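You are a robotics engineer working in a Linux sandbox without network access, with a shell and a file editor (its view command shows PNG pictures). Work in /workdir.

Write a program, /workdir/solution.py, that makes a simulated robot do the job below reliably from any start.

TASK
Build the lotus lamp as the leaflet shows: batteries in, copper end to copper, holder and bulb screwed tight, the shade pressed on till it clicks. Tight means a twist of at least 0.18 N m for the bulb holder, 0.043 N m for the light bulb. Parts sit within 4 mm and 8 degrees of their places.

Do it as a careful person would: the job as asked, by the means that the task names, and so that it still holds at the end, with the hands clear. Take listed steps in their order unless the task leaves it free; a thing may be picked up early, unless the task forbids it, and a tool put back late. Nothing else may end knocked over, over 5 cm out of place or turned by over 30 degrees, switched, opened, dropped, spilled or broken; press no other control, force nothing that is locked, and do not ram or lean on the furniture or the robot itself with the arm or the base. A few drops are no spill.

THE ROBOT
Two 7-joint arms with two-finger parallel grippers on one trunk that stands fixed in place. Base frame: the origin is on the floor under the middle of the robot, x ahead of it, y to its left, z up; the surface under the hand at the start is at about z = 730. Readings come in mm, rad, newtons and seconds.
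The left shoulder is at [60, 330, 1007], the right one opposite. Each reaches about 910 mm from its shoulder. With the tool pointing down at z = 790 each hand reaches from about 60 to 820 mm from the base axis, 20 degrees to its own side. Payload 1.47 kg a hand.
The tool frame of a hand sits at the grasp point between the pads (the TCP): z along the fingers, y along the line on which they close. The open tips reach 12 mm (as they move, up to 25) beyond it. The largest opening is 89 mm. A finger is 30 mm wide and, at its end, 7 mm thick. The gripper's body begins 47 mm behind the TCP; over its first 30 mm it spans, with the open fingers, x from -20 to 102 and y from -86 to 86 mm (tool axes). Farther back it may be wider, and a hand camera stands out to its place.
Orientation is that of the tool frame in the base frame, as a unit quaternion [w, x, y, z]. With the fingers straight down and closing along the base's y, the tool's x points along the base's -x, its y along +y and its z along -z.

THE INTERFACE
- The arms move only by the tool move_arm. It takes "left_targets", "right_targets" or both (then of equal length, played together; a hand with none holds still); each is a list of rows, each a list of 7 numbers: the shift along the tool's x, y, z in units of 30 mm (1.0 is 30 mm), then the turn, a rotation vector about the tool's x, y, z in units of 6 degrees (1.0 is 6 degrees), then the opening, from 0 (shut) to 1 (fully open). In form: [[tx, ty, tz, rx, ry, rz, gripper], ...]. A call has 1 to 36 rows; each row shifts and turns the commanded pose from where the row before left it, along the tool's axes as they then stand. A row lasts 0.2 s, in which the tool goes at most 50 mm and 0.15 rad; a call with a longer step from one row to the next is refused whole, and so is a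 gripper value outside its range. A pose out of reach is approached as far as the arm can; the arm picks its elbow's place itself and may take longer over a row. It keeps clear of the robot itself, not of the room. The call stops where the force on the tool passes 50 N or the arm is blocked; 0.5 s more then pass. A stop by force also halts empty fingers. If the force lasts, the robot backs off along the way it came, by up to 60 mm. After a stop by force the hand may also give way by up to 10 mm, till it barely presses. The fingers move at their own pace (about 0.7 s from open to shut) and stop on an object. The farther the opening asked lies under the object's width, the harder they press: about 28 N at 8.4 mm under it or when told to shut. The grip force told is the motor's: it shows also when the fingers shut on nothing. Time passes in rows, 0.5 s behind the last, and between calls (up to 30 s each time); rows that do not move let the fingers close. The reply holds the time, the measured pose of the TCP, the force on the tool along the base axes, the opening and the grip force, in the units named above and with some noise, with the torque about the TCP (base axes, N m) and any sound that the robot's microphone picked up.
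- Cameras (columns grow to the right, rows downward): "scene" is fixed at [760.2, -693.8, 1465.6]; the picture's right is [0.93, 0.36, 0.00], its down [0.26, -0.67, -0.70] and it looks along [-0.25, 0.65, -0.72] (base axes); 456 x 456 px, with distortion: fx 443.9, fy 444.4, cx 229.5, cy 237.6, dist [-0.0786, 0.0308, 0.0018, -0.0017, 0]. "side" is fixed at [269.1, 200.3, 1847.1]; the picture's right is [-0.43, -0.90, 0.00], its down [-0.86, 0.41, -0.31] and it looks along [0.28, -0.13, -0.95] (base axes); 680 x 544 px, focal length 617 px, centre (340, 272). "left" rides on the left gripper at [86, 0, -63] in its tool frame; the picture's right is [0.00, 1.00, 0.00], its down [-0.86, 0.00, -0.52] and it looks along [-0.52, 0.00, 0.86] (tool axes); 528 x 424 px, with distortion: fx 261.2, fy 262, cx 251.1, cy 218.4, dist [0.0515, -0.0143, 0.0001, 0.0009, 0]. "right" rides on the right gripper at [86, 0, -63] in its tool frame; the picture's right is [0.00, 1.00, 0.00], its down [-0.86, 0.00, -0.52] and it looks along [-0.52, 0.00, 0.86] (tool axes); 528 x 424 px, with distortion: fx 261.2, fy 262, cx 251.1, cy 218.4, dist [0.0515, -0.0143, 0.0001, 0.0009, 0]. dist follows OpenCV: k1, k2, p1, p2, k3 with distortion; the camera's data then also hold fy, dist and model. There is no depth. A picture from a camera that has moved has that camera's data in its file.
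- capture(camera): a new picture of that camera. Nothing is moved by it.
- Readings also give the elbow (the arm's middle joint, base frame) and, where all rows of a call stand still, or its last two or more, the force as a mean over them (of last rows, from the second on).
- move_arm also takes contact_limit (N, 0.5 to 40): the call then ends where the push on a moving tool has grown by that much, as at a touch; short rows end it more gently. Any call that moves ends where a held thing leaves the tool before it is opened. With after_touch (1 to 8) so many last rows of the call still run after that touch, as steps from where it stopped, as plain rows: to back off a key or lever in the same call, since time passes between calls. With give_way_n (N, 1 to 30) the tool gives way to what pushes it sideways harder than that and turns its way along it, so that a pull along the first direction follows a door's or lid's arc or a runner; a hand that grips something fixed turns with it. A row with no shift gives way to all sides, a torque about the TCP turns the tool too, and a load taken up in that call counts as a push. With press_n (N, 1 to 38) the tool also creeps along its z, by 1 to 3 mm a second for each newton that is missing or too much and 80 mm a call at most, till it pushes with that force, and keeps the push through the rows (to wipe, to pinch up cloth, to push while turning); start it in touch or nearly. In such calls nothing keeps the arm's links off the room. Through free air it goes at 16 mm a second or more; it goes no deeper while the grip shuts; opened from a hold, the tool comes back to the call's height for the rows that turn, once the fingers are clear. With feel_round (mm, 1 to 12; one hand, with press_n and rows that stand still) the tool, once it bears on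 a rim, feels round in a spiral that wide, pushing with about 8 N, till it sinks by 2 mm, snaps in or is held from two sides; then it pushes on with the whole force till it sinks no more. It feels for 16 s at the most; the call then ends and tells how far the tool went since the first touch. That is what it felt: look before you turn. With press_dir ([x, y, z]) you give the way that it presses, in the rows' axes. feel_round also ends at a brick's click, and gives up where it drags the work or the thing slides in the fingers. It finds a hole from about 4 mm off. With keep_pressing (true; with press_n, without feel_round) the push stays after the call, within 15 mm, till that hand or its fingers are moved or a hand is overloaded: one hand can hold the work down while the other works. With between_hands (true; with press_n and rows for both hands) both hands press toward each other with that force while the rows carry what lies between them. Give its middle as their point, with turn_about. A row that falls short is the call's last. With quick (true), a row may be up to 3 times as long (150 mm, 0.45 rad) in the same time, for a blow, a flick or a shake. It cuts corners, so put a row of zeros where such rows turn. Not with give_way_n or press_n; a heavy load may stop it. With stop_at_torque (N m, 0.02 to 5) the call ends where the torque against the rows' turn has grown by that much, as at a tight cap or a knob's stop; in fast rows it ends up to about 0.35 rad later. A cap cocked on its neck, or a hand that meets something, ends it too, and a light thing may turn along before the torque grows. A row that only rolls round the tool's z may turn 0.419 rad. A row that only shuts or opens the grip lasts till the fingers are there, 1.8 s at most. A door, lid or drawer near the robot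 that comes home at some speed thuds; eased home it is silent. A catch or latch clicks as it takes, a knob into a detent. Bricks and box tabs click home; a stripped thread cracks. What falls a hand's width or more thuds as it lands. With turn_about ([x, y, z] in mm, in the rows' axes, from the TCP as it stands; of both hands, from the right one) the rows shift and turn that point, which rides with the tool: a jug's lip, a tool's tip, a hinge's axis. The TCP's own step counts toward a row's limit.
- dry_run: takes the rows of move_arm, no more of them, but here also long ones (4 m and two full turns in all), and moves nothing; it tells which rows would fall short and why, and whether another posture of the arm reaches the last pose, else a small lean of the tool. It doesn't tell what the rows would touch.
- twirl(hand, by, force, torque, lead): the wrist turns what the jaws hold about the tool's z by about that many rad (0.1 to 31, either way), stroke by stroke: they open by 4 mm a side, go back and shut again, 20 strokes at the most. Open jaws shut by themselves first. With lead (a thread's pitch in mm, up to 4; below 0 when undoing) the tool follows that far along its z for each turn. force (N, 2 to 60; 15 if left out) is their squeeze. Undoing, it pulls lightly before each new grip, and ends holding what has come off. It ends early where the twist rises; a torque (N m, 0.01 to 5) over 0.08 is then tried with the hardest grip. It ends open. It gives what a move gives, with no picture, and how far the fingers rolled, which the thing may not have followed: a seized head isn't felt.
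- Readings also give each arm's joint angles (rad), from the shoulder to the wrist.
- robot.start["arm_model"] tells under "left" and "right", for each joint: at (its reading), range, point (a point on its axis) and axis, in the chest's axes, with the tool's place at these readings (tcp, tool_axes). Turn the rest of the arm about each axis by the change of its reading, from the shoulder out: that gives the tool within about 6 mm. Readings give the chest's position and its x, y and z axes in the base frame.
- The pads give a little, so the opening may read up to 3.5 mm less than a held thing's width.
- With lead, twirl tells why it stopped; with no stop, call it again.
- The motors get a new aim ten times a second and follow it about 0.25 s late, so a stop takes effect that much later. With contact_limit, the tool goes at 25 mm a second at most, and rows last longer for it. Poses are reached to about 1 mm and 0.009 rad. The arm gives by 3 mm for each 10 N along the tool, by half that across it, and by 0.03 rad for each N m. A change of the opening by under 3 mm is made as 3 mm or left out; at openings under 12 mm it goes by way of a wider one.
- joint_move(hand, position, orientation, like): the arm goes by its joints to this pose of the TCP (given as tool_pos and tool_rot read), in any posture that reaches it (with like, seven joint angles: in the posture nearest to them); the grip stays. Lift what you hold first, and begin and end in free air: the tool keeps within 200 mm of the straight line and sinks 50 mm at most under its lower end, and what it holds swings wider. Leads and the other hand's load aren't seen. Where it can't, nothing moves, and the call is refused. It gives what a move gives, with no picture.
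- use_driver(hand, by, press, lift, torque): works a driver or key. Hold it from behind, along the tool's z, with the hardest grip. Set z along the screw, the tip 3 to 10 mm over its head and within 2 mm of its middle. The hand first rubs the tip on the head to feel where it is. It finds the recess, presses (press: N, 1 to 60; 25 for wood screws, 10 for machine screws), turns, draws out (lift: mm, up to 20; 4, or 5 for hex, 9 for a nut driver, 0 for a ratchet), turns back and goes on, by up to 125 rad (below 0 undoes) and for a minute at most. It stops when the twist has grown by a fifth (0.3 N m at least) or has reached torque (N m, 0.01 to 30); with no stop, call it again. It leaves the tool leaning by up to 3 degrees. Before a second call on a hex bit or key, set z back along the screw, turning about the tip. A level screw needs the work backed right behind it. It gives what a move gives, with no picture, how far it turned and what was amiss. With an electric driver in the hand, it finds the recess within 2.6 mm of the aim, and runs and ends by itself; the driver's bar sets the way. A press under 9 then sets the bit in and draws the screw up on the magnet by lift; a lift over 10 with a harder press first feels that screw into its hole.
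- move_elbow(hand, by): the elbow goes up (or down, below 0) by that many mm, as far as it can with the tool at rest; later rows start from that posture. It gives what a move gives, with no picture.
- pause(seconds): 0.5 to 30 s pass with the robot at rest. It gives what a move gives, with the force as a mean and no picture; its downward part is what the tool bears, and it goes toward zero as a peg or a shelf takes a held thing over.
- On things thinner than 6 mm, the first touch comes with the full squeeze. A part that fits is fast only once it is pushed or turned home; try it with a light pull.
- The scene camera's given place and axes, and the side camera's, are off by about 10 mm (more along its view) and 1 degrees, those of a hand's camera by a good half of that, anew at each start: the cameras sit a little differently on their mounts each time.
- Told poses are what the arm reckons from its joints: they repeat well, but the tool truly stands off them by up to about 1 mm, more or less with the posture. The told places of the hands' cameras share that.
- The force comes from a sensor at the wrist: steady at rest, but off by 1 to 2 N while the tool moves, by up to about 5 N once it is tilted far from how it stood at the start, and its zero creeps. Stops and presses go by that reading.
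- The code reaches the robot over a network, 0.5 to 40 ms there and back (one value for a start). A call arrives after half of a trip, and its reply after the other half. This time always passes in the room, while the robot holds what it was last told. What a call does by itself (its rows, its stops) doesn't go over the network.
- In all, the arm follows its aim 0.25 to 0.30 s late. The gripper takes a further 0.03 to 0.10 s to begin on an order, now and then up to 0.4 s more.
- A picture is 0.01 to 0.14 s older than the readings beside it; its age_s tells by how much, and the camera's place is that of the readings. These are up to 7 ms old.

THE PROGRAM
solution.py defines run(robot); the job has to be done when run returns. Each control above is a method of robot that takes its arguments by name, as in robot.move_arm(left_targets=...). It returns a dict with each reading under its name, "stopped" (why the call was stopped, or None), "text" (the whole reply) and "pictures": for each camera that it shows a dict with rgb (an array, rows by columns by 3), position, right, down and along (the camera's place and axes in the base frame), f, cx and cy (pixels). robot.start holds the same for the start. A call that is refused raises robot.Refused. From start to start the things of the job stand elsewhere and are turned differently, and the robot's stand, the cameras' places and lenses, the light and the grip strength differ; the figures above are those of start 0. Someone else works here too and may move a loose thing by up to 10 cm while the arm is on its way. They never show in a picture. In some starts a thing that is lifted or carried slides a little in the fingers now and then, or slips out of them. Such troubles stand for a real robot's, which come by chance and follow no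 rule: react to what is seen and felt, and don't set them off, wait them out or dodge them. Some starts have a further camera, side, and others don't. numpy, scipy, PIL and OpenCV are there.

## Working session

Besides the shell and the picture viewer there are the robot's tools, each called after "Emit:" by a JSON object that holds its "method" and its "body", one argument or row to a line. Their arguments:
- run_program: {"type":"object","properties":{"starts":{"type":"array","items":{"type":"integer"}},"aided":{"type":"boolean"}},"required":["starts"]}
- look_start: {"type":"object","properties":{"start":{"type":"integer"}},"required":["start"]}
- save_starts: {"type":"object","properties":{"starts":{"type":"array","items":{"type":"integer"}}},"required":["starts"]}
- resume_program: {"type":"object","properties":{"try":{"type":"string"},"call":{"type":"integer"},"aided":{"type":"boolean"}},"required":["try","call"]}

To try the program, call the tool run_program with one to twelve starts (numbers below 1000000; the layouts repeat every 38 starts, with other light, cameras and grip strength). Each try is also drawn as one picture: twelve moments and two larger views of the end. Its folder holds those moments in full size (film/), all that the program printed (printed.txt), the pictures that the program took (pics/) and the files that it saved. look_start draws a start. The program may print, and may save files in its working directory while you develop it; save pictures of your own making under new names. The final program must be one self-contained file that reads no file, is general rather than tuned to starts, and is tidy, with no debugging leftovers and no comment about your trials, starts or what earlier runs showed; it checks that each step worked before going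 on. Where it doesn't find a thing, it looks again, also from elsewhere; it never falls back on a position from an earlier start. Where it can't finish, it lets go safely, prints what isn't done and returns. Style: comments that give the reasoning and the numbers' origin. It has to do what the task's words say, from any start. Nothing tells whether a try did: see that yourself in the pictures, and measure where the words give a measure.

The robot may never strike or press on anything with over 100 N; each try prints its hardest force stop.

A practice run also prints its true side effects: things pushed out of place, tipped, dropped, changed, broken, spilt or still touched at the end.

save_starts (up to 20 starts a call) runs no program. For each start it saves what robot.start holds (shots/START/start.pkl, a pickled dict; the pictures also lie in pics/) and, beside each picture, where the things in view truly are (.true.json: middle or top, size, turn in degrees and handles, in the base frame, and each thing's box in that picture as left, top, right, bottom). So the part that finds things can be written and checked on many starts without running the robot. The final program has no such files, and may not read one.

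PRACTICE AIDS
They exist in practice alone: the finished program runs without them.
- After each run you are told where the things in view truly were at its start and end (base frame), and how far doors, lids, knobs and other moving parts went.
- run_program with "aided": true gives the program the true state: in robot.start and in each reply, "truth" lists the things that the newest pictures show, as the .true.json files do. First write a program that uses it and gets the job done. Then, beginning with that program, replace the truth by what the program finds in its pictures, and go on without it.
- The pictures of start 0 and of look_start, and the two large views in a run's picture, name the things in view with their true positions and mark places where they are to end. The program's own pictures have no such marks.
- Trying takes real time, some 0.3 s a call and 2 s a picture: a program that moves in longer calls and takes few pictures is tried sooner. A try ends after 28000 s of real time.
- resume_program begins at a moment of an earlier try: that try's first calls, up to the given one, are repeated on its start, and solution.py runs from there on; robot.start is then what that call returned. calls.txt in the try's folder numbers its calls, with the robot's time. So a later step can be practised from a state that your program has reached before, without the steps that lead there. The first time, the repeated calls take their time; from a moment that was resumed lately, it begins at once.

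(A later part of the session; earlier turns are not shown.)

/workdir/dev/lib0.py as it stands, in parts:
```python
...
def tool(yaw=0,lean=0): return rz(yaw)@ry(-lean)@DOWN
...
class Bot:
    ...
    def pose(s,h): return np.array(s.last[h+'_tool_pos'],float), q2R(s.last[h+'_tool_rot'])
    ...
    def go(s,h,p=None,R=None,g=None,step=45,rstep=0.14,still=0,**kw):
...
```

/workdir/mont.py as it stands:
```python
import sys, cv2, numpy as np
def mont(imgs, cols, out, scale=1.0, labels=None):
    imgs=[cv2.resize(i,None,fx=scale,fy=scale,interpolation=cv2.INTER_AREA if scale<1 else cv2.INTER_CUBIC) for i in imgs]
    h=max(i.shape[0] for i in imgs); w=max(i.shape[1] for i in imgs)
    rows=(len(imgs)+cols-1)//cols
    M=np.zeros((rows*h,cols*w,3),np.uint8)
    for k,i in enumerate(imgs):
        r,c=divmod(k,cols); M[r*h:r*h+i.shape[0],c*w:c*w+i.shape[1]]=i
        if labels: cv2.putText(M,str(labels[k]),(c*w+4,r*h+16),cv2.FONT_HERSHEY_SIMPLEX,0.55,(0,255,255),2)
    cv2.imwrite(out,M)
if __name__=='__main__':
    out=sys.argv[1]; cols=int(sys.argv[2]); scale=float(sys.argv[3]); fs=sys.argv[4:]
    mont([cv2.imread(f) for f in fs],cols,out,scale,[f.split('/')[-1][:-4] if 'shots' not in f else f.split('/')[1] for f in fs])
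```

Emit:
{"method": "run_program", "body": {
  "starts": [0],
  "aided": true
}}

```text
start 0: the program ran to its end; ended at 106 s after 75 calls; force stops 3, the hardest at 58 N; side effects: lotus sleeve0 on the floor; picture: runs/007_start0/film.png
truly, at the start (base frame, mm): lamp foot middle [555.0, 79.0, 844.0], turned 114.0 degrees; battery middle [384.0, -119.0, 743.0], turned -78.0 degrees; battery middle [397.0, -182.0, 743.0], turned -78.0 degrees; foot cover middle [619.0, -357.0, 756.0], turned 93.0 degrees; stem sleeve middle [601.0, -263.0, 744.0], turned 143.0 degrees; leaf pair middle [657.0, -90.0, 743.0], turned 23.0 degrees; stem sleeve middle [452.0, -219.0, 744.0], turned -13.0 degrees; leaf pair middle [667.0, -179.0, 743.0], turned -168.0 degrees; stem sleeve middle [606.0, -17.0, 738.0], turned -177.0 degrees; calyx middle [466.0, 348.0, 743.0], turned 173.0 degrees; large petal tier middle [658.0, 482.0, 752.0], turned -62.0 degrees; spacer middle [508.0, 541.0, 740.0], turned 50.0 degrees; medium petal tier middle [593.0, 257.0, 757.0], turned 151.0 degrees; spacer middle [377.0, 260.0, 740.0], turned -16.0 degrees; small petal tier middle [368.0, 474.0, 758.0], turned -39.0 degrees; stamen crown middle [460.0, 267.0, 741.0], turned -97.0 degrees
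truly, at the end (base frame, mm): 
-0.4, -0.1, 0.2] gap 30.0 0.1 stop None pics [] t 87.6 []
[([1087.0, -861.0, 8.0], -138.0, 90), ([548.0, 84.0, 970.0], -5.0, 13), ([613.0, -24.0, 738.0], -168.0, 90)]
go right [ 555   79 1010] err [ 1.8  0.1 -1.1] 0.32 F [0.3, 0.3, 0.6] gap 35.3 0.0 stop None pics [] t 89.6 []
go right [555  79 940] err [ 2.2  2.5 43.4] 2.42 F [0.7, -0.2, 1.6] gap 32.3 0.1 stop stopped in row 4 (right hand): the force on the tool passed its limit at 54 N (the readings are from after the stop); the commanded pose is now the measured one pics [] t 90.9 []
[0.7, -0.2, 1.6]
go right [557.2  81.5 983.4] err [ 1.9 -2.1  2.4] 0.49 F [-0.2, -4.0, 8.0] gap 16.8 28.4 stop None pics [] t 92.7 []
go right [555  79 950] err [ 4.6  0.6 35.6] 1.95 F [-2.5, -8.8, 47.8] gap 16.8 27.5 stop None pics [] t 95.5 []
   >> ['left_mean force: [-0.12, -0.38, 0.1]', 'right_mean force: [-2.71, -8.74, 47.72]', 'stops so far: 1, the hardest at 54 N']
go right [475  79 950] err [83.2  0.1 35.8] 3.52 F [0.7, -0.1, 1.2] gap 16.8 28.0 stop stopped in row 3 (right hand): the force on the tool passed its limit at 58 N (the readings are from after the stop); the commanded pose is now the measured one pics [] t 96.4 []
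   >> ['stops so far: 2, the hardest at 58 N', 'stopped in row 3 (right hand): the force on the tool passed its limit at 58 N (the readings are from after the stop); the commanded pose is now the measured one']
go right [475  79 950] err [30.4  4.  40.3] 13.73 F [0.9, -1.1, -0.5] gap 16.8 27.8 stop stopped in row 7 (right hand): the force on the tool passed its limit at 58 N (the readings are from after the stop); the commanded pose is now the measured one pics [] t 98.3 []
   >> ['stops so far: 3, the hardest at 58 N', 'stopped in row 7 (right hand): the force on the tool passed its limit at 58 N (the readings are from after the stop); the commanded pose is now the measured one']
go right [475  79 940] err [-2.5  2.4  3.9] 0.26 F [-0.1, 0.2, 0.2] gap 16.8 28.0 stop None pics [] t 101.8 ['heard: thud']
   >> ['left_mean force: [-0.07, -0.25, 0.0]', 'right_mean force: [-0.13, 0.05, 0.18]', 'heard: thud', 'stops so far: 3, the hardest at 58 N']
go right [472.5  81.4 943.9] err [0.1 0.  0. ] 0.00 F [-0.2, 0.1, 0.2] gap 35.6 0.0 stop None pics [] t 103.2 ['heard: thud, thud']
go right [ 475   79 1010] err [-0.6 -0.5 -1.1] 0.20 F [-0.2, 0.2, 0.4] gap 35.6 0.1 stop None pics [] t 104.3 []
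go right [ 450 -200 1010] err [0.5 0.5 1.4] 0.47 F [-0.3, 0.2, 0.5] gap 35.6 0.2 stop None pics [] t 106.3 []
[]
```

```bash
cd /workdir; cut -c1-420 runs/007_start0/printed.txt | head -75 | grep -v "stop None.*\[\]$"; ls runs/007_start0/pics/*png | head -30 | xargs -n1 basename | tr '\n' ' '
```

```text
   >> []
   >> ['left_mean force: [0.11, -0.12, -0.03]', 'right_mean force: [-0.16, 0.14, 0.28]']
[([555.0, 64.0, 910.0], 58.0, 80)]
   >> []
go right [560.2  39.3 993.3] err [ 0.  -0.1  0.1] 0.51 F [0.0, 0.2, 0.4] gap 29.7 0.1 stop None pics [] t 32.9 ['heard: thud, thud']
   >> ['left_mean force: [0.02, -0.19, -0.08]', 'right_mean force: [-0.07, 0.14, 0.38]', 'heard: thud, thud']
go right [ 555   79 1010] err [  5.1 -39.6 -15.5] 0.47 F [-0.1, 0.2, 0.4] gap 29.7 0.0 stop None pics [] t 33.7 ['heard: thud, thud']
[([1087.0, -861.0, 8.0], -138.0, 90), ([452.0, -219.0, 744.0], -13.0, 0), ([606.0, -17.0, 738.0], -177.0, 90)]
   >> []
go right [576.3  28.3 988.6] err [0. 0. 0.] 0.00 F [-0.2, -0.1, 0.2] gap 32.0 0.0 stop None pics [] t 48.8 ['heard: thud']
   >> ['left_mean force: [0.07, 0.01, 0.02]', 'right_mean force: [-0.18, -0.09, 0.3]', 'heard: thud']
[([657.0, -90.0, 743.0], 23.0, 11), ([590.0, -5.0, 737.0], -156.0, 180)]
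go right [555  79 925] err [ 0.2  0.  70. ] 0.32 F [-0.3, 0.3, 1.2] gap 17.5 28.1 stop stopped in row 2 (right hand): the force on the tool changed by as much as was asked; the commanded pose now lies on the row's line, as far along as the tool got pics [] t 64.7 []
   >> ["stopped in row 2 (right hand): the force on the tool changed by as much as was asked; the commanded pose now lies on the row's line, as far along as the tool got"]
   >> ['left_mean force: [-0.02, -0.19, 0.02]', 'right_mean force: [-0.11, 0.06, 7.96]', 'the right tool went since the first touch: [-1.1, 2.0, -0.8]']
go right [554.1  80.9 925. ] err [ 0.   0.1 69.2] 0.66 F [0.2, -0.1, 1.3] gap 17.2 27.8 stop stopped in row 2 (right hand): the force on the tool changed by as much as was asked; the commanded pose now lies on the row's line, as far along as the tool got pics [] t 83.0 []
   >> ["stopped in row 2 (right hand): the force on the tool changed by as much as was asked; the commanded pose now lies on the row's line, as far along as the tool got"]
   >> ['left_mean force: [-0.04, -0.26, 0.06]', 'right_mean force: [-0.32, -0.05, 0.45]']
[([1087.0, -861.0, 8.0], -138.0, 90), ([548.0, 84.0, 970.0], -5.0, 13), ([613.0, -24.0, 738.0], -168.0, 90)]
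go right [555  79 940] err [ 2.2  2.5 43.4] 2.42 F [0.7, -0.2, 1.6] gap 32.3 0.1 stop stopped in row 4 (right hand): the force on the tool passed its limit at 54 N (the readings are from after the stop); the commanded pose is now the measured one pics [] t 90.9 []
[0.7, -0.2, 1.6]
   >> ['left_mean force: [-0.12, -0.38, 0.1]', 'right_mean force: [-2.71, -8.74, 47.72]', 'stops so far: 1, the hardest at 54 N']
go right [475  79 950] err [83.2  0.1 35.8] 3.52 F [0.7, -0.1, 1.2] gap 16.8 28.0 stop stopped in row 3 (right hand): the force on the tool passed its limit at 58 N (the readings are from after the stop); the commanded pose is now the measured one pics [] t 96.4 []
   >> ['stops so far: 2, the hardest at 58 N', 'stopped in row 3 (right hand): the force on the tool passed its limit at 58 N (the readings are from after the stop); the commanded pose is now the measured one']
go right [475  79 950] err [30.4  4.  40.3] 13.73 F [0.9, -1.1, -0.5] gap 16.8 27.8 stop stopped in row 7 (right hand): the force on the tool passed its limit at 58 N (the readings are from after the stop); the commanded pose is now the measured one pics [] t 98.3 []
   >> ['stops so far: 3, the hardest at 58 N', 'stopped in row 7 (right hand): the force on the tool passed its limit at 58 N (the readings are from after the stop); the commanded pose is now the measured one']
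go right [475  79 940] err [-2.5  2.4  3.9] 0.26 F [-0.1, 0.2, 0.2] gap 16.8 28.0 stop None pics [] t 101.8 ['heard: thud']
   >> ['left_mean force: [-0.07, -0.25, 0.0]', 'right_mean force: [-0.13, 0.05, 0.18]', 'heard: thud', 'stops so far: 3, the hardest at 58 N']
go right [472.5  81.4 943.9] err [0.1 0.  0. ] 0.00 F [-0.2, 0.1, 0.2] gap 35.6 0.0 stop None pics [] t 103.2 ['heard: thud, thud']
000_left.png 000_right.png 000_scene.png 000_side.png 011_right.png 013_right.png 016_right.png 019_side.png 029_right.png 031_right.png 033_right.png 037_side.png 046_right.png 049_right.png 051_right.png 054_side.png 065_right.png 067_right.png 070_right.png 073_right.png 077_side.png 091_side.png 
```

View /workdir/runs/007_start0/film.png

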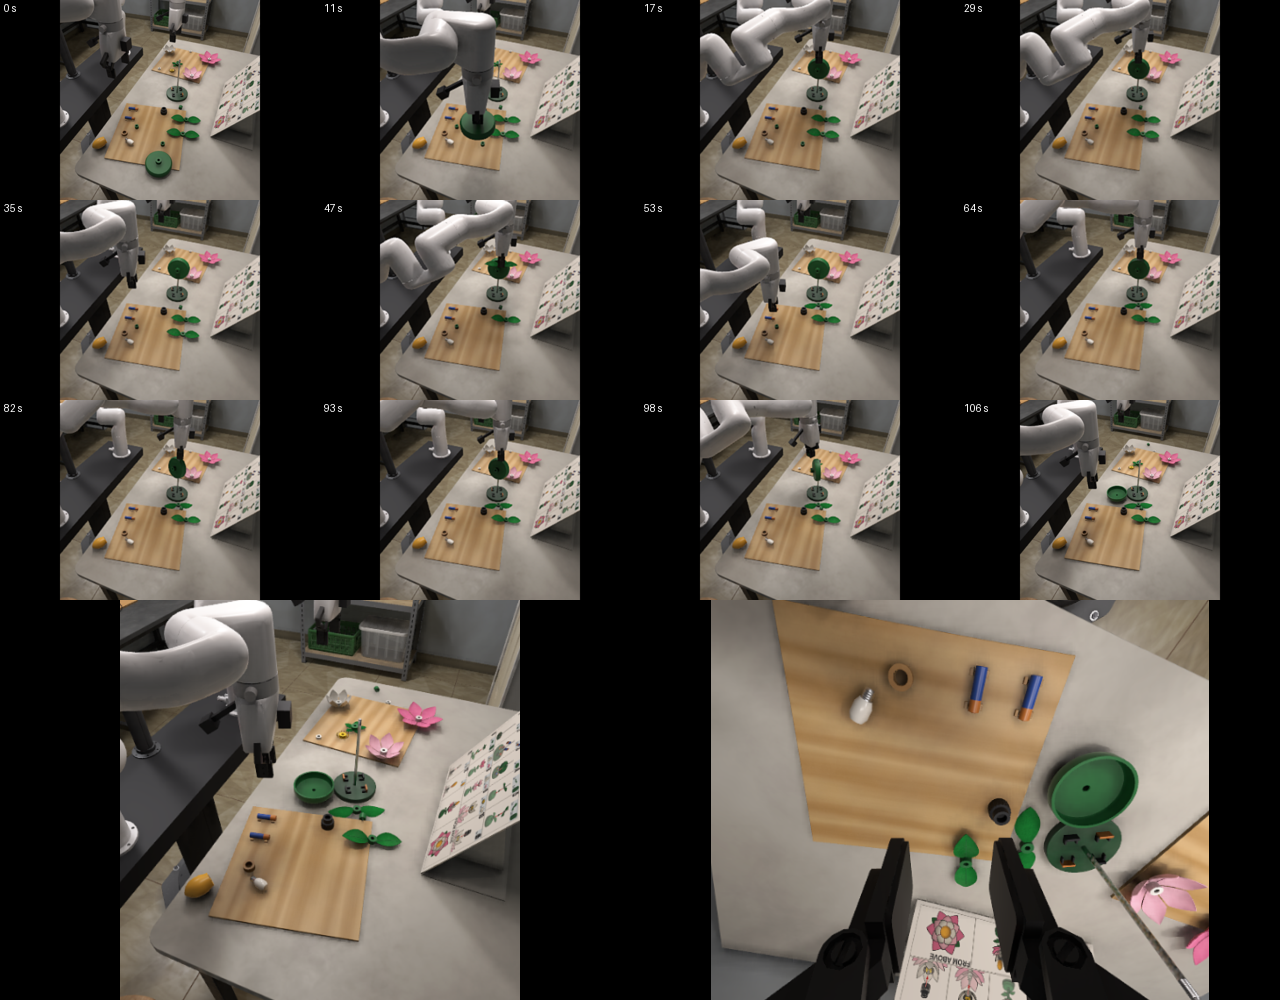

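```bash
cd /workdir; cut -c1-220 runs/007_start0/printed.txt | head -28;  python3 mont.py tmp/b.png 3 1.1 runs/007_start0/pics/0{11,13,16,65,67,70}_right.png
```

```text
go left [ 380  330 1050] err [0.4 0.1 0. ] 0.43 F [0.3, 0.0, -0.2] gap 88.8 0.1 stop None pics [] t 1.6 []
go right [ 619 -357  900] err [-0.6 -0.1  0.7] 0.12 F [-0.1, 0.2, 0.1] gap 42.2 0.0 stop None pics [] t 4.5 []
go right [ 619.  -357.   801.5] err [0.2 0.2 0. ] 0.08 F [0.5, 0.2, 0.2] gap 42.2 0.0 stop None pics [] t 5.6 []
go right [ 619.  -357.   791.5] err [ 0.6 -0.7 -1.2] 0.27 F [0.1, 0.3, 0.5] gap 42.2 0.1 stop None pics [] t 7.4 []
go right [ 619.6 -357.7  790.3] err [ 0.5 -1.2  0.2] 0.00 F [0.1, 0.2, 0.4] gap 22.8 27.9 stop None pics [] t 9.0 []
go right [ 619 -357 1050] err [-0.3  0.1  0.1] 0.33 F [0.1, 0.0, -0.4] gap 22.8 27.6 stop None pics [] t 10.9 []
go right [ 555.    79.  1021.5] err [  8.6 -54.5   3.1] 0.18 F [-0.1, 0.4, -0.2] gap 22.8 27.6 stop None pics [] t 13.4 []
go right [ 555.    79.  1021.5] err [  8.5 -54.6   2.7] 0.17 F [-0.2, 0.0, -0.2] gap 22.8 28.3 stop None pics [] t 14.2 []
go right [555  79 925] err [  7.4 -46.5  84. ] 0.12 F [-0.1, 0.9, 0.1] gap 22.8 26.8 stop None pics [] t 15.6 []
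   >> []
go right [ 562.4   32.5 1009. ] err [0. 0. 0.] 0.60 F [-0.1, -0.1, 0.2] gap 34.0 0.0 stop None pics [] t 17.4 []
   >> ['left_mean force: [0.11, -0.12, -0.03]', 'right_mean force: [-0.16, 0.14, 0.28]']
go right [ 555   79 1010] err [  7.4 -46.5  -1.1] 0.59 F [-0.1, 0.0, 0.3] gap 34.0 0.1 stop None pics [] t 18.2 []
go right [ 450 -200 1010] err [ 0.4  0.7 -0.7] 0.36 F [0.0, 0.4, 0.2] gap 34.0 0.0 stop None pics [] t 19.9 []
[([555.0, 64.0, 910.0], 58.0, 80)]
go right [ 601 -263  900] err [ 0.5 -0.8 -1.2] 0.30 F [0.2, -0.4, 0.3] gap 38.0 0.0 stop None pics [] t 21.7 []
go right [ 601.  -263.   777.5] err [-1.2  0.8  0. ] 0.19 F [-0.3, 0.1, 0.4] gap 38.0 0.0 stop None pics [] t 22.9 []
go right [ 601.  -263.   767.5] err [0.9 0.  1. ] 0.15 F [-0.2, 0.1, 0.6] gap 38.0 0.1 stop None pics [] t 23.9 []
go right [ 601.9 -263.   768.5] err [-0.3 -0.1 -0.8] 0.56 F [-0.1, 0.1, 0.6] gap 17.5 28.0 stop None pics [] t 25.3 []
go right [ 601 -263 1026] err [-0.4 -0.9 -0.2] 0.23 F [-0.1, 0.0, 0.2] gap 17.5 28.1 stop None pics [] t 27.0 []
go right [555.   79.  997.5] err [  4.3 -43.1   3.6] 0.12 F [-0.2, 0.1, 0.5] gap 17.5 27.6 stop None pics [] t 29.2 []
go right [555.   79.  997.5] err [  5.2 -42.9   3.4] 0.04 F [-0.2, 0.2, 0.2] gap 17.5 27.7 stop None pics [] t 30.0 []
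go right [555  79 925] err [  5.2 -39.7  68.3] 0.04 F [-0.1, 0.2, 0.4] gap 17.5 27.9 stop None pics [] t 31.1 []
   >> []
go right [560.2  39.3 993.3] err [ 0.  -0.1  0.1] 0.51 F [0.0, 0.2, 0.4] gap 29.7 0.1 stop None pics [] t 32.9 ['heard: thud, thud']
   >> ['left_mean force: [0.02, -0.19, -0.08]', 'right_mean force: [-0.07, 0.14, 0.38]', 'heard: thud, thud']
go right [ 555   79 1010] err [  5.1 -39.6 -15.5] 0.47 F [-0.1, 0.2, 0.4] gap 29.7 0.0 stop None pics [] t 33.7 ['heard: thud, thud']
go right [ 450 -200 1010] err [-1.6  1.2 -0.5] 0.61 F [-0.3, 0.0, 0.4] gap 29.7 0.0 stop None pics [] t 35.4 []
```

View /workdir/tmp/b.png

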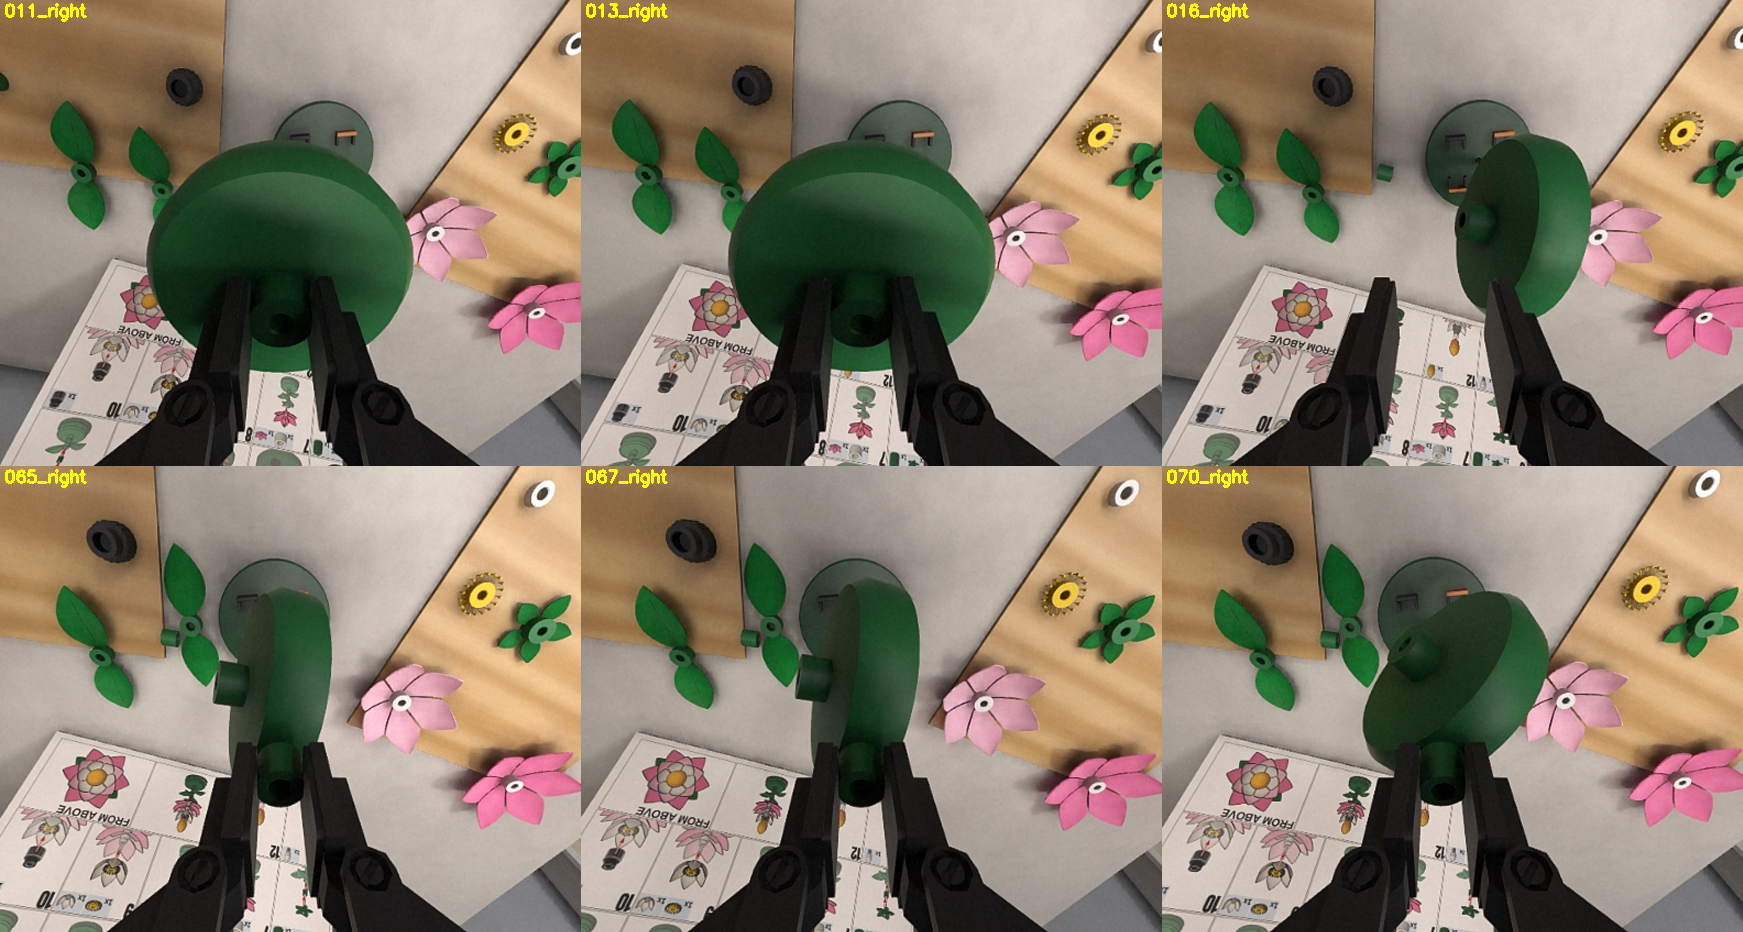

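```bash
cd /workdir; cat > dev/e5.py <<'EOF'
def say(rep):
    print('   >>',[l for l in rep['text'].split('\n') if not any(k in l for k in ('tool_','elbow','chest','finger','wrist','clock'))])
def dry(b,h,p,R):
    rows=b.rows(h,p,R,step=30,rstep=0.14)[:36]
    t=b.r.dry_run(**{h+'_targets':rows})['text']; print('dry',h,p,len(rows),t)
def run(robot):
    b=Bot(robot)
    b.go('left',[380,330,1050],tool(0),g=1.0)
    h='right'
    say(b.go(h,[450,-200,1020],tool(20)))
    for z in (800,900,1000,1050):
        dry(b,h,[900,-330,z],tool(0))
    dry(b,h,[555,79,1020],tool(20))
    dry(b,h,[555,79,1020],tool(120))
    say(b.go(h,[555,79,1020],tool(20)))
    say(b.go(h,[450,-200,1020],tool(20)))
    say(b.go(h,[450,-200,1020],tool(150)))
    say(b.go(h,[555,79,1020],tool(150)))
    say(b.go(h,[450,-200,1020],tool(150)))
    say(b.go(h,[750,-330,1020],tool(150)))
    say(b.go(h,[750,-330,900],tool(150)))
    say(b.go(h,[790,-330,830],tool(150)))
    say(b.go(h,[450,-330,1020],tool(150)))
    h='left'; R=tool(0)
    say(b.go(h,[555,79,1010],R,g=0.4))
    rep=b.go(h,[555,79,945],R,still=3,step=15,contact_limit=5); say(rep)
    b.go(h,g=0,still=2)
    rep=b.go(h,[555,79,952],R,still=3,step=3,contact_limit=14);say(rep)
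    rep=b.go(h,[475,79,952],R,still=3,step=15,contact_limit=14);say(rep)
    rep=b.go(h,[475,79,945],R,still=3,step=5,contact_limit=14);say(rep)
    b.go(h,g=0.4,still=2)
    b.go(h,b.pose(h)[0]+[0,0,70]); b.go(h,[450,300,1010],R)
EOF
cat dev/lib0.py dev/e5.py > solution.py
```

```text
(no output)
```

Emit:
{"method": "run_program", "body": {
  "starts": [0]
}}

```text
start 0: the program ran to its end; ended at 36 s after 26 calls; force stops 0; side effects: none; picture: runs/008_start0/film.png
truly, at the start (base frame, mm): lamp foot middle [555.0, 79.0, 844.0], turned 114.0 degrees; battery middle [384.0, -119.0, 743.0], turned -78.0 degrees; battery middle [397.0, -182.0, 743.0], turned -78.0 degrees; foot cover middle [619.0, -357.0, 756.0], turned 93.0 degrees; stem sleeve middle [601.0, -263.0, 744.0], turned 143.0 degrees; leaf pair middle [657.0, -90.0, 743.0], turned 23.0 degrees; stem sleeve middle [452.0, -219.0, 744.0], turned -13.0 degrees; leaf pair middle [667.0, -179.0, 743.0], turned -168.0 degrees; stem sleeve middle [606.0, -17.0, 738.0], turned -177.0 degrees; calyx middle [466.0, 348.0, 743.0], turned 173.0 degrees; large petal tier middle [658.0, 482.0, 752.0], turned -62.0 degrees; spacer middle [508.0, 541.0, 740.0], turned 50.0 degrees; medium petal tier middle [593.0, 257.0, 757.0], turned 151.0 degrees; spacer middle [377.0, 260.0, 740.0], turned -16.0 degrees; small petal tier middle [368.0, 474.0, 758.0], turned -39.0 degrees; stamen crown middle [460.0, 267.0, 741.0], turned -97.0 degrees
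truly, at the end (base frame, mm): lamp foot middle [545.0, 72.0, 844.0], turned 116.0 degrees; battery middle [384.0, -119.0, 743.0], turned -78.0 degrees; battery middle [397.0, -182.0, 743.0], turned -78.0 degrees; foot cover middle [619.0, -357.0, 756.0], turned 93.0 degrees; stem sleeve middle [601.0, -263.0, 744.0], turned 143.0 degrees; leaf pair middle [657.0, -90.0, 743.0], turned 23.0 degrees; stem sleeve middle [452.0, -219.0, 744.0], turned -13.0 degrees; leaf pair middle [667.0, -179.0, 743.0], turned -168.0 degrees; stem sleeve middle [606.0, -17.0, 738.0], turned -177.0 degrees; calyx middle [466.0, 348.0, 743.0], turned 173.0 degrees; large petal tier middle [658.0, 482.0, 752.0], turned -62.0 degrees; spacer middle [508.0, 541.0, 740.0], turned 50.0 degrees; medium petal tier middle [593.0, 257.0, 757.0], turned 151.0 degrees; spacer middle [377.0, 260.0, 740.0], turned -16.0 degrees; small petal tier middle [368.0, 474.0, 758.0], turned -39.0 degrees; stamen crown middle [460.0, 267.0, 741.0], turned -97.0 degrees
 the tool's z of: [6.109, 0.0]"]
go left [ 555   79 1010] err [-0.6 -0.9 -1.3] 0.34 F [0.0, -0.1, 0.0] gap 35.3 0.1 stop None pics [] t 18.3 []
   >> ['left_joint angles: [2.731, -0.51, -1.997, 1.555, -0.468, 1.388, -2.367]', 'right_joint angles: [2.808, -1.915, -0.456, 1.965, -1.543, 2.707, -3.061]', "left joints allow a turn about the tool's z of: [0.873, -5.585]"]
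go left [555  79 945] err [-0.4  0.4  0.4] 0.34 F [-0.2, -0.1, 0.2] gap 35.3 0.0 stop None pics [] t 22.1 []
   >> ['left_mean force: [0.05, -0.18, -0.07]', 'left_joint angles: [2.721, -0.555, -2.03, 1.691, -0.524, 1.236, -2.33]', 'right_mean force: [-0.04, 0.08, 0.42]', 'right_joint angles: [2.808, -1.915, -0.456, 1.965, -1.543, 2.707, -3.061]', "left joints allow a turn about the tool's z of: [1.047, -5.585]"]
go left [554.6  79.4 945.4] err [ 0.1 -1.2  0.2] 0.78 F [1.6, -2.5, -0.1] gap 7.6 27.9 stop None pics [] t 23.6 []
go left [555  79 952] err [ 0.2  1.7 -4.8] 0.62 F [0.1, -0.2, -11.1] gap 7.6 27.9 stop None pics [] t 25.4 []
   >> ['left_mean force: [0.18, -0.55, -10.69]', 'left_joint angles: [2.719, -0.553, -2.026, 1.688, -0.525, 1.243, -2.323]', 'right_mean force: [-0.05, 0.1, 0.41]', 'right_joint angles: [2.808, -1.915, -0.456, 1.963, -1.543, 2.707, -3.063]', "left joints allow a turn about the tool's z of: [1.047, -5.585]"]
go left [475  79 952] err [-0.2  0.   4. ] 0.26 F [0.2, -0.3, -12.5] gap 7.6 27.7 stop None pics [] t 29.8 []
   >> ['left_mean force: [-0.01, -0.14, -12.3]', 'left_joint angles: [2.384, -0.279, -1.74, 1.993, -0.307, 1.117, -2.37]', 'right_mean force: [-0.1, 0.09, 0.41]', 'right_joint angles: [2.808, -1.913, -0.456, 1.963, -1.543, 2.707, -3.063]', "left joints allow a turn about the tool's z of: [1.222, -5.585]"]
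go left [475  79 945] err [-0.1 -0.8  1.5] 0.34 F [-1.3, -0.5, -7.3] gap 7.6 28.1 stop None pics [] t 31.6 []
   >> ['left_mean force: [-1.08, -0.47, -8.52]', 'left_joint angles: [2.407, -0.298, -1.763, 2.009, -0.328, 1.093, -2.354]', 'right_mean force: [-0.09, 0.09, 0.45]', 'right_joint angles: [2.808, -1.913, -0.456, 1.963, -1.543, 2.707, -3.063]', "left joints allow a turn about the tool's z of: [1.222, -5.585]"]
go left [474.9  78.2 946.5] err [-0.2  0.   0.1] 0.11 F [0.0, -0.3, -0.1] gap 35.6 0.2 stop None pics [] t 33.5 []
go left [ 474.7   78.2 1016.6] err [ 0.4  0.1 -1.6] 0.11 F [0.4, 0.1, 0.1] gap 35.6 0.0 stop None pics [] t 34.4 []
go left [ 450  300 1010] err [-1.8  0.   0.9] 0.28 F [0.1, -0.3, -0.1] gap 35.6 0.1 stop None pics [] t 36.0 []
```

```bash
cd /workdir; cut -c1-520 runs/008_start0/printed.txt
```

```text
go left [ 380  330 1050] err [0.4 0.1 0. ] 0.43 F [0.3, 0.0, -0.2] gap 88.8 0.1 stop None pics [] t 1.6 []
go right [ 450 -200 1020] err [ 0.3 -0.3 -0.3] 0.22 F [0.0, 0.3, 0.4] gap 88.8 0.0 stop None pics [] t 2.7 []
   >> ['left_joint angles: [1.166, -0.892, -0.764, 2.264, -0.571, 1.599, -2.536]', 'right_joint angles: [1.545, -0.492, -1.021, 2.103, -0.428, 1.337, -2.805]', "right joints allow a turn about the tool's z of: [6.109, -0.873]"]
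dry right [900, -330, 800] 18 right hand would fall short: row 14, 15, 16, 17, 18 (row 14: joint 1, 7 at its end (1 is at the shoulder); short by 27.0 mm and 0.017 rad; no clear posture reaches the last pose from here)
dry right [900, -330, 900] 17 right hand would fall short: row 12, 13, 14, 15, 16, 17 (row 12: joint 1, 7 at its end (1 is at the shoulder); short by 10.0 mm and 0.0 rad; no clear posture reaches the last pose from here)
dry right [900, -330, 1000] 16 right hand would fall short: row 11, 12, 13, 14, 15, 16 (row 11: joint 1, 7 at its end (1 is at the shoulder); short by 26.0 mm and 0.017 rad; no clear posture reaches the last pose from here)
dry right [900, -330, 1050] 16 right hand would fall short: row 10, 11, 12, 13, 14, 15, 16 (row 10: joint 1, 7 at its end (1 is at the shoulder); short by 11.0 mm and 0.0 rad; no clear posture reaches the last pose from here)
dry right [555, 79, 1020] 10 every row is in reach
dry right [555, 79, 1020] 13 right hand would fall short: row 7, 8, 9, 10, 11, 12, 13 (row 7: joint 7 at its end (1 is at the shoulder); short by 6.0 mm and 0.035 rad; another posture of the arm reaches the last pose)
go right [ 555   79 1020] err [ 0.6 -0.1  1. ] 0.14 F [0.1, 0.2, 0.7] gap 88.8 0.0 stop None pics [] t 5.5 []
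   >> ['left_joint angles: [1.166, -0.892, -0.763, 2.264, -0.569, 1.599, -2.536]', 'right_joint angles: [0.892, 0.686, -0.377, 0.953, 0.232, 1.541, -2.902]', "right joints allow a turn about the tool's z of: [6.109, -0.175]"]
go right [ 450 -200 1020] err [-0.9 -0.4 -1.6] 0.12 F [0.1, 0.4, 0.3] gap 88.8 0.1 stop None pics [] t 7.6 []
   >> ['left_joint angles: [1.178, -0.901, -0.768, 2.262, -0.578, 1.607, -2.527]', 'right_joint angles: [0.922, -0.269, -0.538, 2.131, -0.145, 1.244, -3.044]', "right joints allow a turn about the tool's z of: [6.283, 0.0]"]
go right [ 450 -200 1020] err [-0.8 -0.9 -0.1] 72.99 F [-0.2, 0.0, 0.2] gap 88.8 0.1 stop None pics [] t 10.6 []
   >> ['left_joint angles: [1.178, -0.901, -0.768, 2.262, -0.578, 1.606, -2.527]', 'right_joint angles: [2.738, -1.881, -0.515, 1.967, -1.492, 2.644, -3.058]', 'right hand out of reach, approached as far as the arm can: row 8 (row 8: joint 7 at its end (1 is at the shoulder); short by 0.0 mm and 0.07 rad)', "right joints allow a turn about the tool's z of: [6.283, 0.0]"]
go right [ 555   79 1020] err [-104.5 -277.9   -0.6] 72.50 F [0.0, 0.1, 0.3] gap 88.8 0.0 stop None pics [] t 12.2 []
   >> ['left_joint angles: [1.178, -0.901, -0.768, 2.262, -0.578, 1.606, -2.527]', 'right_joint angles: [2.81, -1.913, -0.456, 1.962, -1.546, 2.707, -3.065]', 'right hand out of reach, approached as far as the arm can: row 1 (row 1: joint 7 at its end (1 is at the shoulder); short by 29.0 mm and 0.122 rad)', "right joints allow a turn about the tool's z of: [6.109, 0.0]"]
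go right [ 450 -200 1020] err [ 0.5  1.  -0.5] 72.50 F [-0.1, 0.2, 0.3] gap 88.8 0.1 stop None pics [] t 13.0 []
   >> ['left_joint angles: [1.178, -0.901, -0.768, 2.262, -0.578, 1.606, -2.527]', 'right_joint angles: [2.808, -1.913, -0.456, 1.962, -1.546, 2.707, -3.065]', 'right hand out of reach, approached as far as the arm can: row 1 (row 1: joint 7 at its end (1 is at the shoulder); short by 0.0 mm and 0.122 rad)', "right joints allow a turn about the tool's z of: [6.109, 0.0]"]
go right [ 750 -330 1020] err [-299.5  131.    -0.5] 72.50 F [-0.1, 0.1, 0.4] gap 88.8 0.1 stop None pics [] t 13.8 []
   >> ['left_joint angles: [1.178, -0.901, -0.768, 2.262, -0.578, 1.606, -2.527]', 'right_joint angles: [2.808, -1.913, -0.456, 1.962, -1.546, 2.707, -3.065]', 'right hand out of reach, approached as far as the arm can: row 1 (row 1: joint 7 at its end (1 is at the shoulder); short by 33.0 mm and 0.122 rad)', "right joints allow a turn about the tool's z of: [6.109, 0.0]"]
go right [ 750 -330  900] err [-299.5  131.   119.5] 72.50 F [-0.1, 0.1, 0.4] gap 88.8 0.0 stop None pics [] t 14.5 []
   >> ['left_joint angles: [1.178, -0.901, -0.768, 2.262, -0.578, 1.606, -2.527]', 'right_joint angles: [2.808, -1.913, -0.456, 1.962, -1.546, 2.707, -3.065]', 'right hand out of reach, approached as far as the arm can: row 1 (row 1: joint 7 at its end (1 is at the shoulder); short by 35.0 mm and 0.122 rad)', "right joints allow a turn about the tool's z of: [6.109, 0.0]"]
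go right [ 790 -330  830] err [-339.5  131.   189.5] 72.50 F [0.1, 0.1, 0.3] gap 88.8 0.2 stop None pics [] t 15.3 []
   >> ['left_joint angles: [1.178, -0.901, -0.768, 2.262, -0.578, 1.606, -2.527]', 'right_joint angles: [2.808, -1.913, -0.456, 1.962, -1.546, 2.707, -3.065]', 'right hand out of reach, approached as far as the arm can: row 1 (row 1: joint 7 at its end (1 is at the shoulder); short by 41.0 mm and 0.122 rad)', "right joints allow a turn about the tool's z of: [6.109, 0.0]"]
go right [ 450 -330 1020] err [  0.5 131.   -0.5] 72.50 F [-0.1, 0.0, 0.3] gap 88.8 0.1 stop None pics [] t 16.1 []
   >> ['left_joint angles: [1.178, -0.901, -0.768, 2.262, -0.578, 1.606, -2.527]', 'right_joint angles: [2.808, -1.913, -0.456, 1.962, -1.546, 2.707, -3.065]', 'right hand out of reach, approached as far as the arm can: row 1 (row 1: joint 7 at its end (1 is at the shoulder); short by 13.0 mm and 0.122 rad)', "right joints allow a turn about the tool's z of: [6.109, 0.0]"]
go left [ 555   79 1010] err [-0.6 -0.9 -1.3] 0.34 F [0.0, -0.1, 0.0] gap 35.3 0.1 stop None pics [] t 18.3 []
   >> ['left_joint angles: [2.731, -0.51, -1.997, 1.555, -0.468, 1.388, -2.367]', 'right_joint angles: [2.808, -1.915, -0.456, 1.965, -1.543, 2.707, -3.061]', "left joints allow a turn about the tool's z of: [0.873, -5.585]"]
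go left [555  79 945] err [-0.4  0.4  0.4] 0.34 F [-0.2, -0.1, 0.2] gap 35.3 0.0 stop None pics [] t 22.1 []
   >> ['left_mean force: [0.05, -0.18, -0.07]', 'left_joint angles: [2.721, -0.555, -2.03, 1.691, -0.524, 1.236, -2.33]', 'right_mean force: [-0.04, 0.08, 0.42]', 'right_joint angles: [2.808, -1.915, -0.456, 1.965, -1.543, 2.707, -3.061]', "left joints allow a turn about the tool's z of: [1.047, -5.585]"]
go left [554.6  79.4 945.4] err [ 0.1 -1.2  0.2] 0.78 F [1.6, -2.5, -0.1] gap 7.6 27.9 stop None pics [] t 23.6 []
go left [555  79 952] err [ 0.2  1.7 -4.8] 0.62 F [0.1, -0.2, -11.1] gap 7.6 27.9 stop None pics [] t 25.4 []
   >> ['left_mean force: [0.18, -0.55, -10.69]', 'left_joint angles: [2.719, -0.553, -2.026, 1.688, -0.525, 1.243, -2.323]', 'right_mean force: [-0.05, 0.1, 0.41]', 'right_joint angles: [2.808, -1.915, -0.456, 1.963, -1.543, 2.707, -3.063]', "left joints allow a turn about the tool's z of: [1.047, -5.585]"]
go left [475  79 952] err [-0.2  0.   4. ] 0.26 F [0.2, -0.3, -12.5] gap 7.6 27.7 stop None pics [] t 29.8 []
   >> ['left_mean force: [-0.01, -0.14, -12.3]', 'left_joint angles: [2.384, -0.279, -1.74, 1.993, -0.307, 1.117, -2.37]', 'right_mean force: [-0.1, 0.09, 0.41]', 'right_joint angles: [2.808, -1.913, -0.456, 1.963, -1.543, 2.707, -3.063]', "left joints allow a turn about the tool's z of: [1.222, -5.585]"]
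go left [475  79 945] err [-0.1 -0.8  1.5] 0.34 F [-1.3, -0.5, -7.3] gap 7.6 28.1 stop None pics [] t 31.6 []
   >> ['left_mean force: [-1.08, -0.47, -8.52]', 'left_joint angles: [2.407, -0.298, -1.763, 2.009, -0.328, 1.093, -2.354]', 'right_mean force: [-0.09, 0.09, 0.45]', 'right_joint angles: [2.808, -1.913, -0.456, 1.963, -1.543, 2.707, -3.063]', "left joints allow a turn about the tool's z of: [1.222, -5.585]"]
go left [474.9  78.2 946.5] err [-0.2  0.   0.1] 0.11 F [0.0, -0.3, -0.1] gap 35.6 0.2 stop None pics [] t 33.5 []
go left [ 474.7   78.2 1016.6] err [ 0.4  0.1 -1.6] 0.11 F [0.4, 0.1, 0.1] gap 35.6 0.0 stop None pics [] t 34.4 []
go left [ 450  300 1010] err [-1.8  0.   0.9] 0.28 F [0.1, -0.3, -0.1] gap 35.6 0.1 stop None pics [] t 36.0 []
```

```bash
cd /workdir; ls runs/008_start0/film; python3 mont.py tmp/b.png 4 1.0 $(ls runs/008_start0/film/*.png | tail -6 | head -4)
```

```text
00_0s.png
01_5s.png
02_5s.png
03_11s.png
04_16s.png
05_16s.png
06_22s.png
07_22s.png
08_30s.png
09_36s.png
10_36s.png
11_36s.png
```

View /workdir/tmp/b.png

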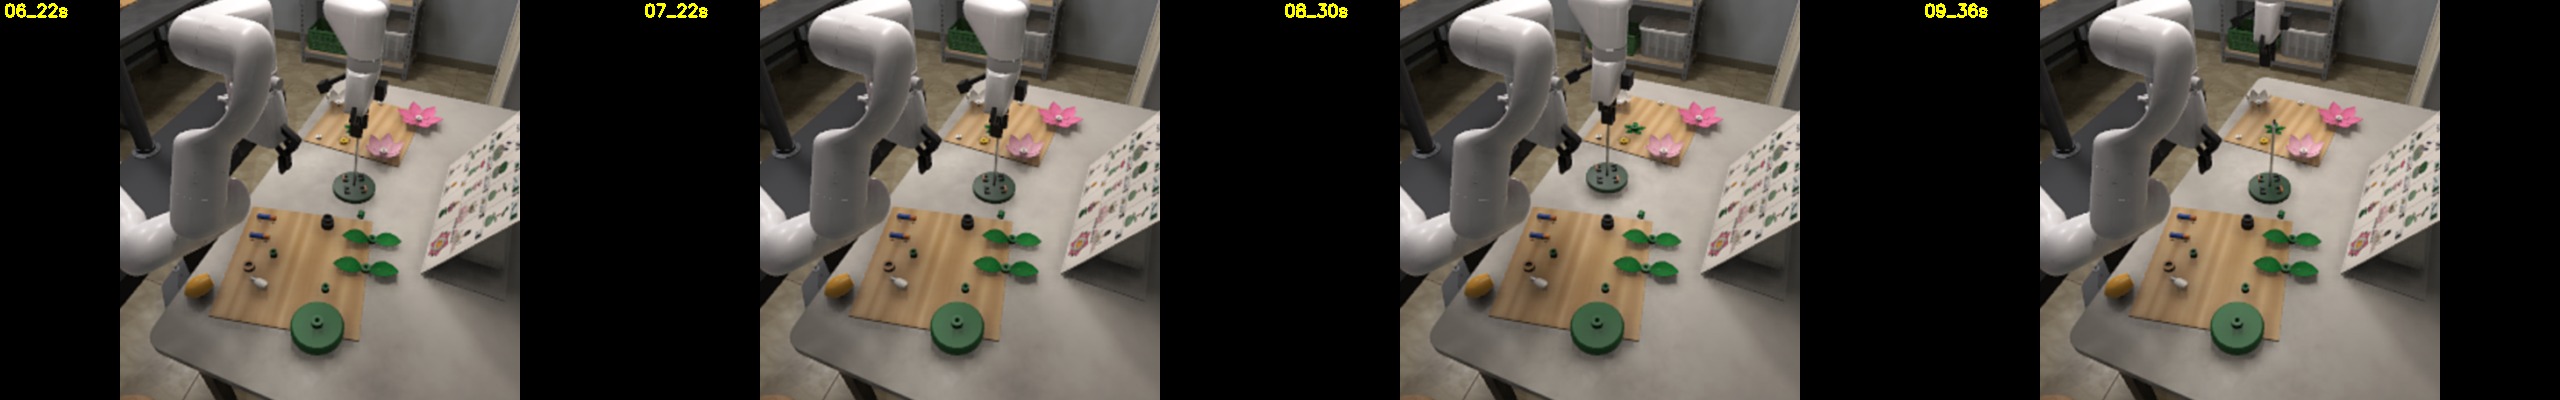

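```bash
cd /workdir; cat > dev/e6.py <<'EOF'
def tr(b,name='lamp foot'):
    rep=b.r.capture(camera='side')
    print('      TRUE',[ (t['centre'],t['yaw'],t['tilt']) for t in rep['truth'] if t['name']==name])
def run(robot):
    b=Bot(robot)
    f=[t for t in robot.start['truth'] if t['name']=='lamp foot'][0]['centre']; x,y=f[:2]
    h='left'; R=tool(0)
    b.go(h,[x,y,1010],R,g=0.4); tr(b)
    rep=b.go(h,[x,y,945],R,still=3,step=15,contact_limit=5); tr(b)
    b.go(h,g=0,still=2)
    rep=b.go(h,[x,y,955],R,still=3,step=3);tr(b)
    rep=b.go(h,[x-80,y,955],R,still=3,step=15);tr(b)
    rep=b.go(h,[x-80,y,940],R,still=3,step=3,contact_limit=12);tr(b)
    b.go(h,g=0.4,still=2);tr(b)
    b.go(h,b.pose(h)[0]+[0,0,70]);tr(b); b.go(h,[450,300,1010],R);tr(b)
    b.go(h,[x-80,y,1010],R);tr(b)
    b.go(h,[450,300,1010],R);tr(b)
    robot.pause(seconds=5); tr(b)
EOF
cat dev/lib0.py dev/e6.py > solution.py
```

```text
(no output)
```

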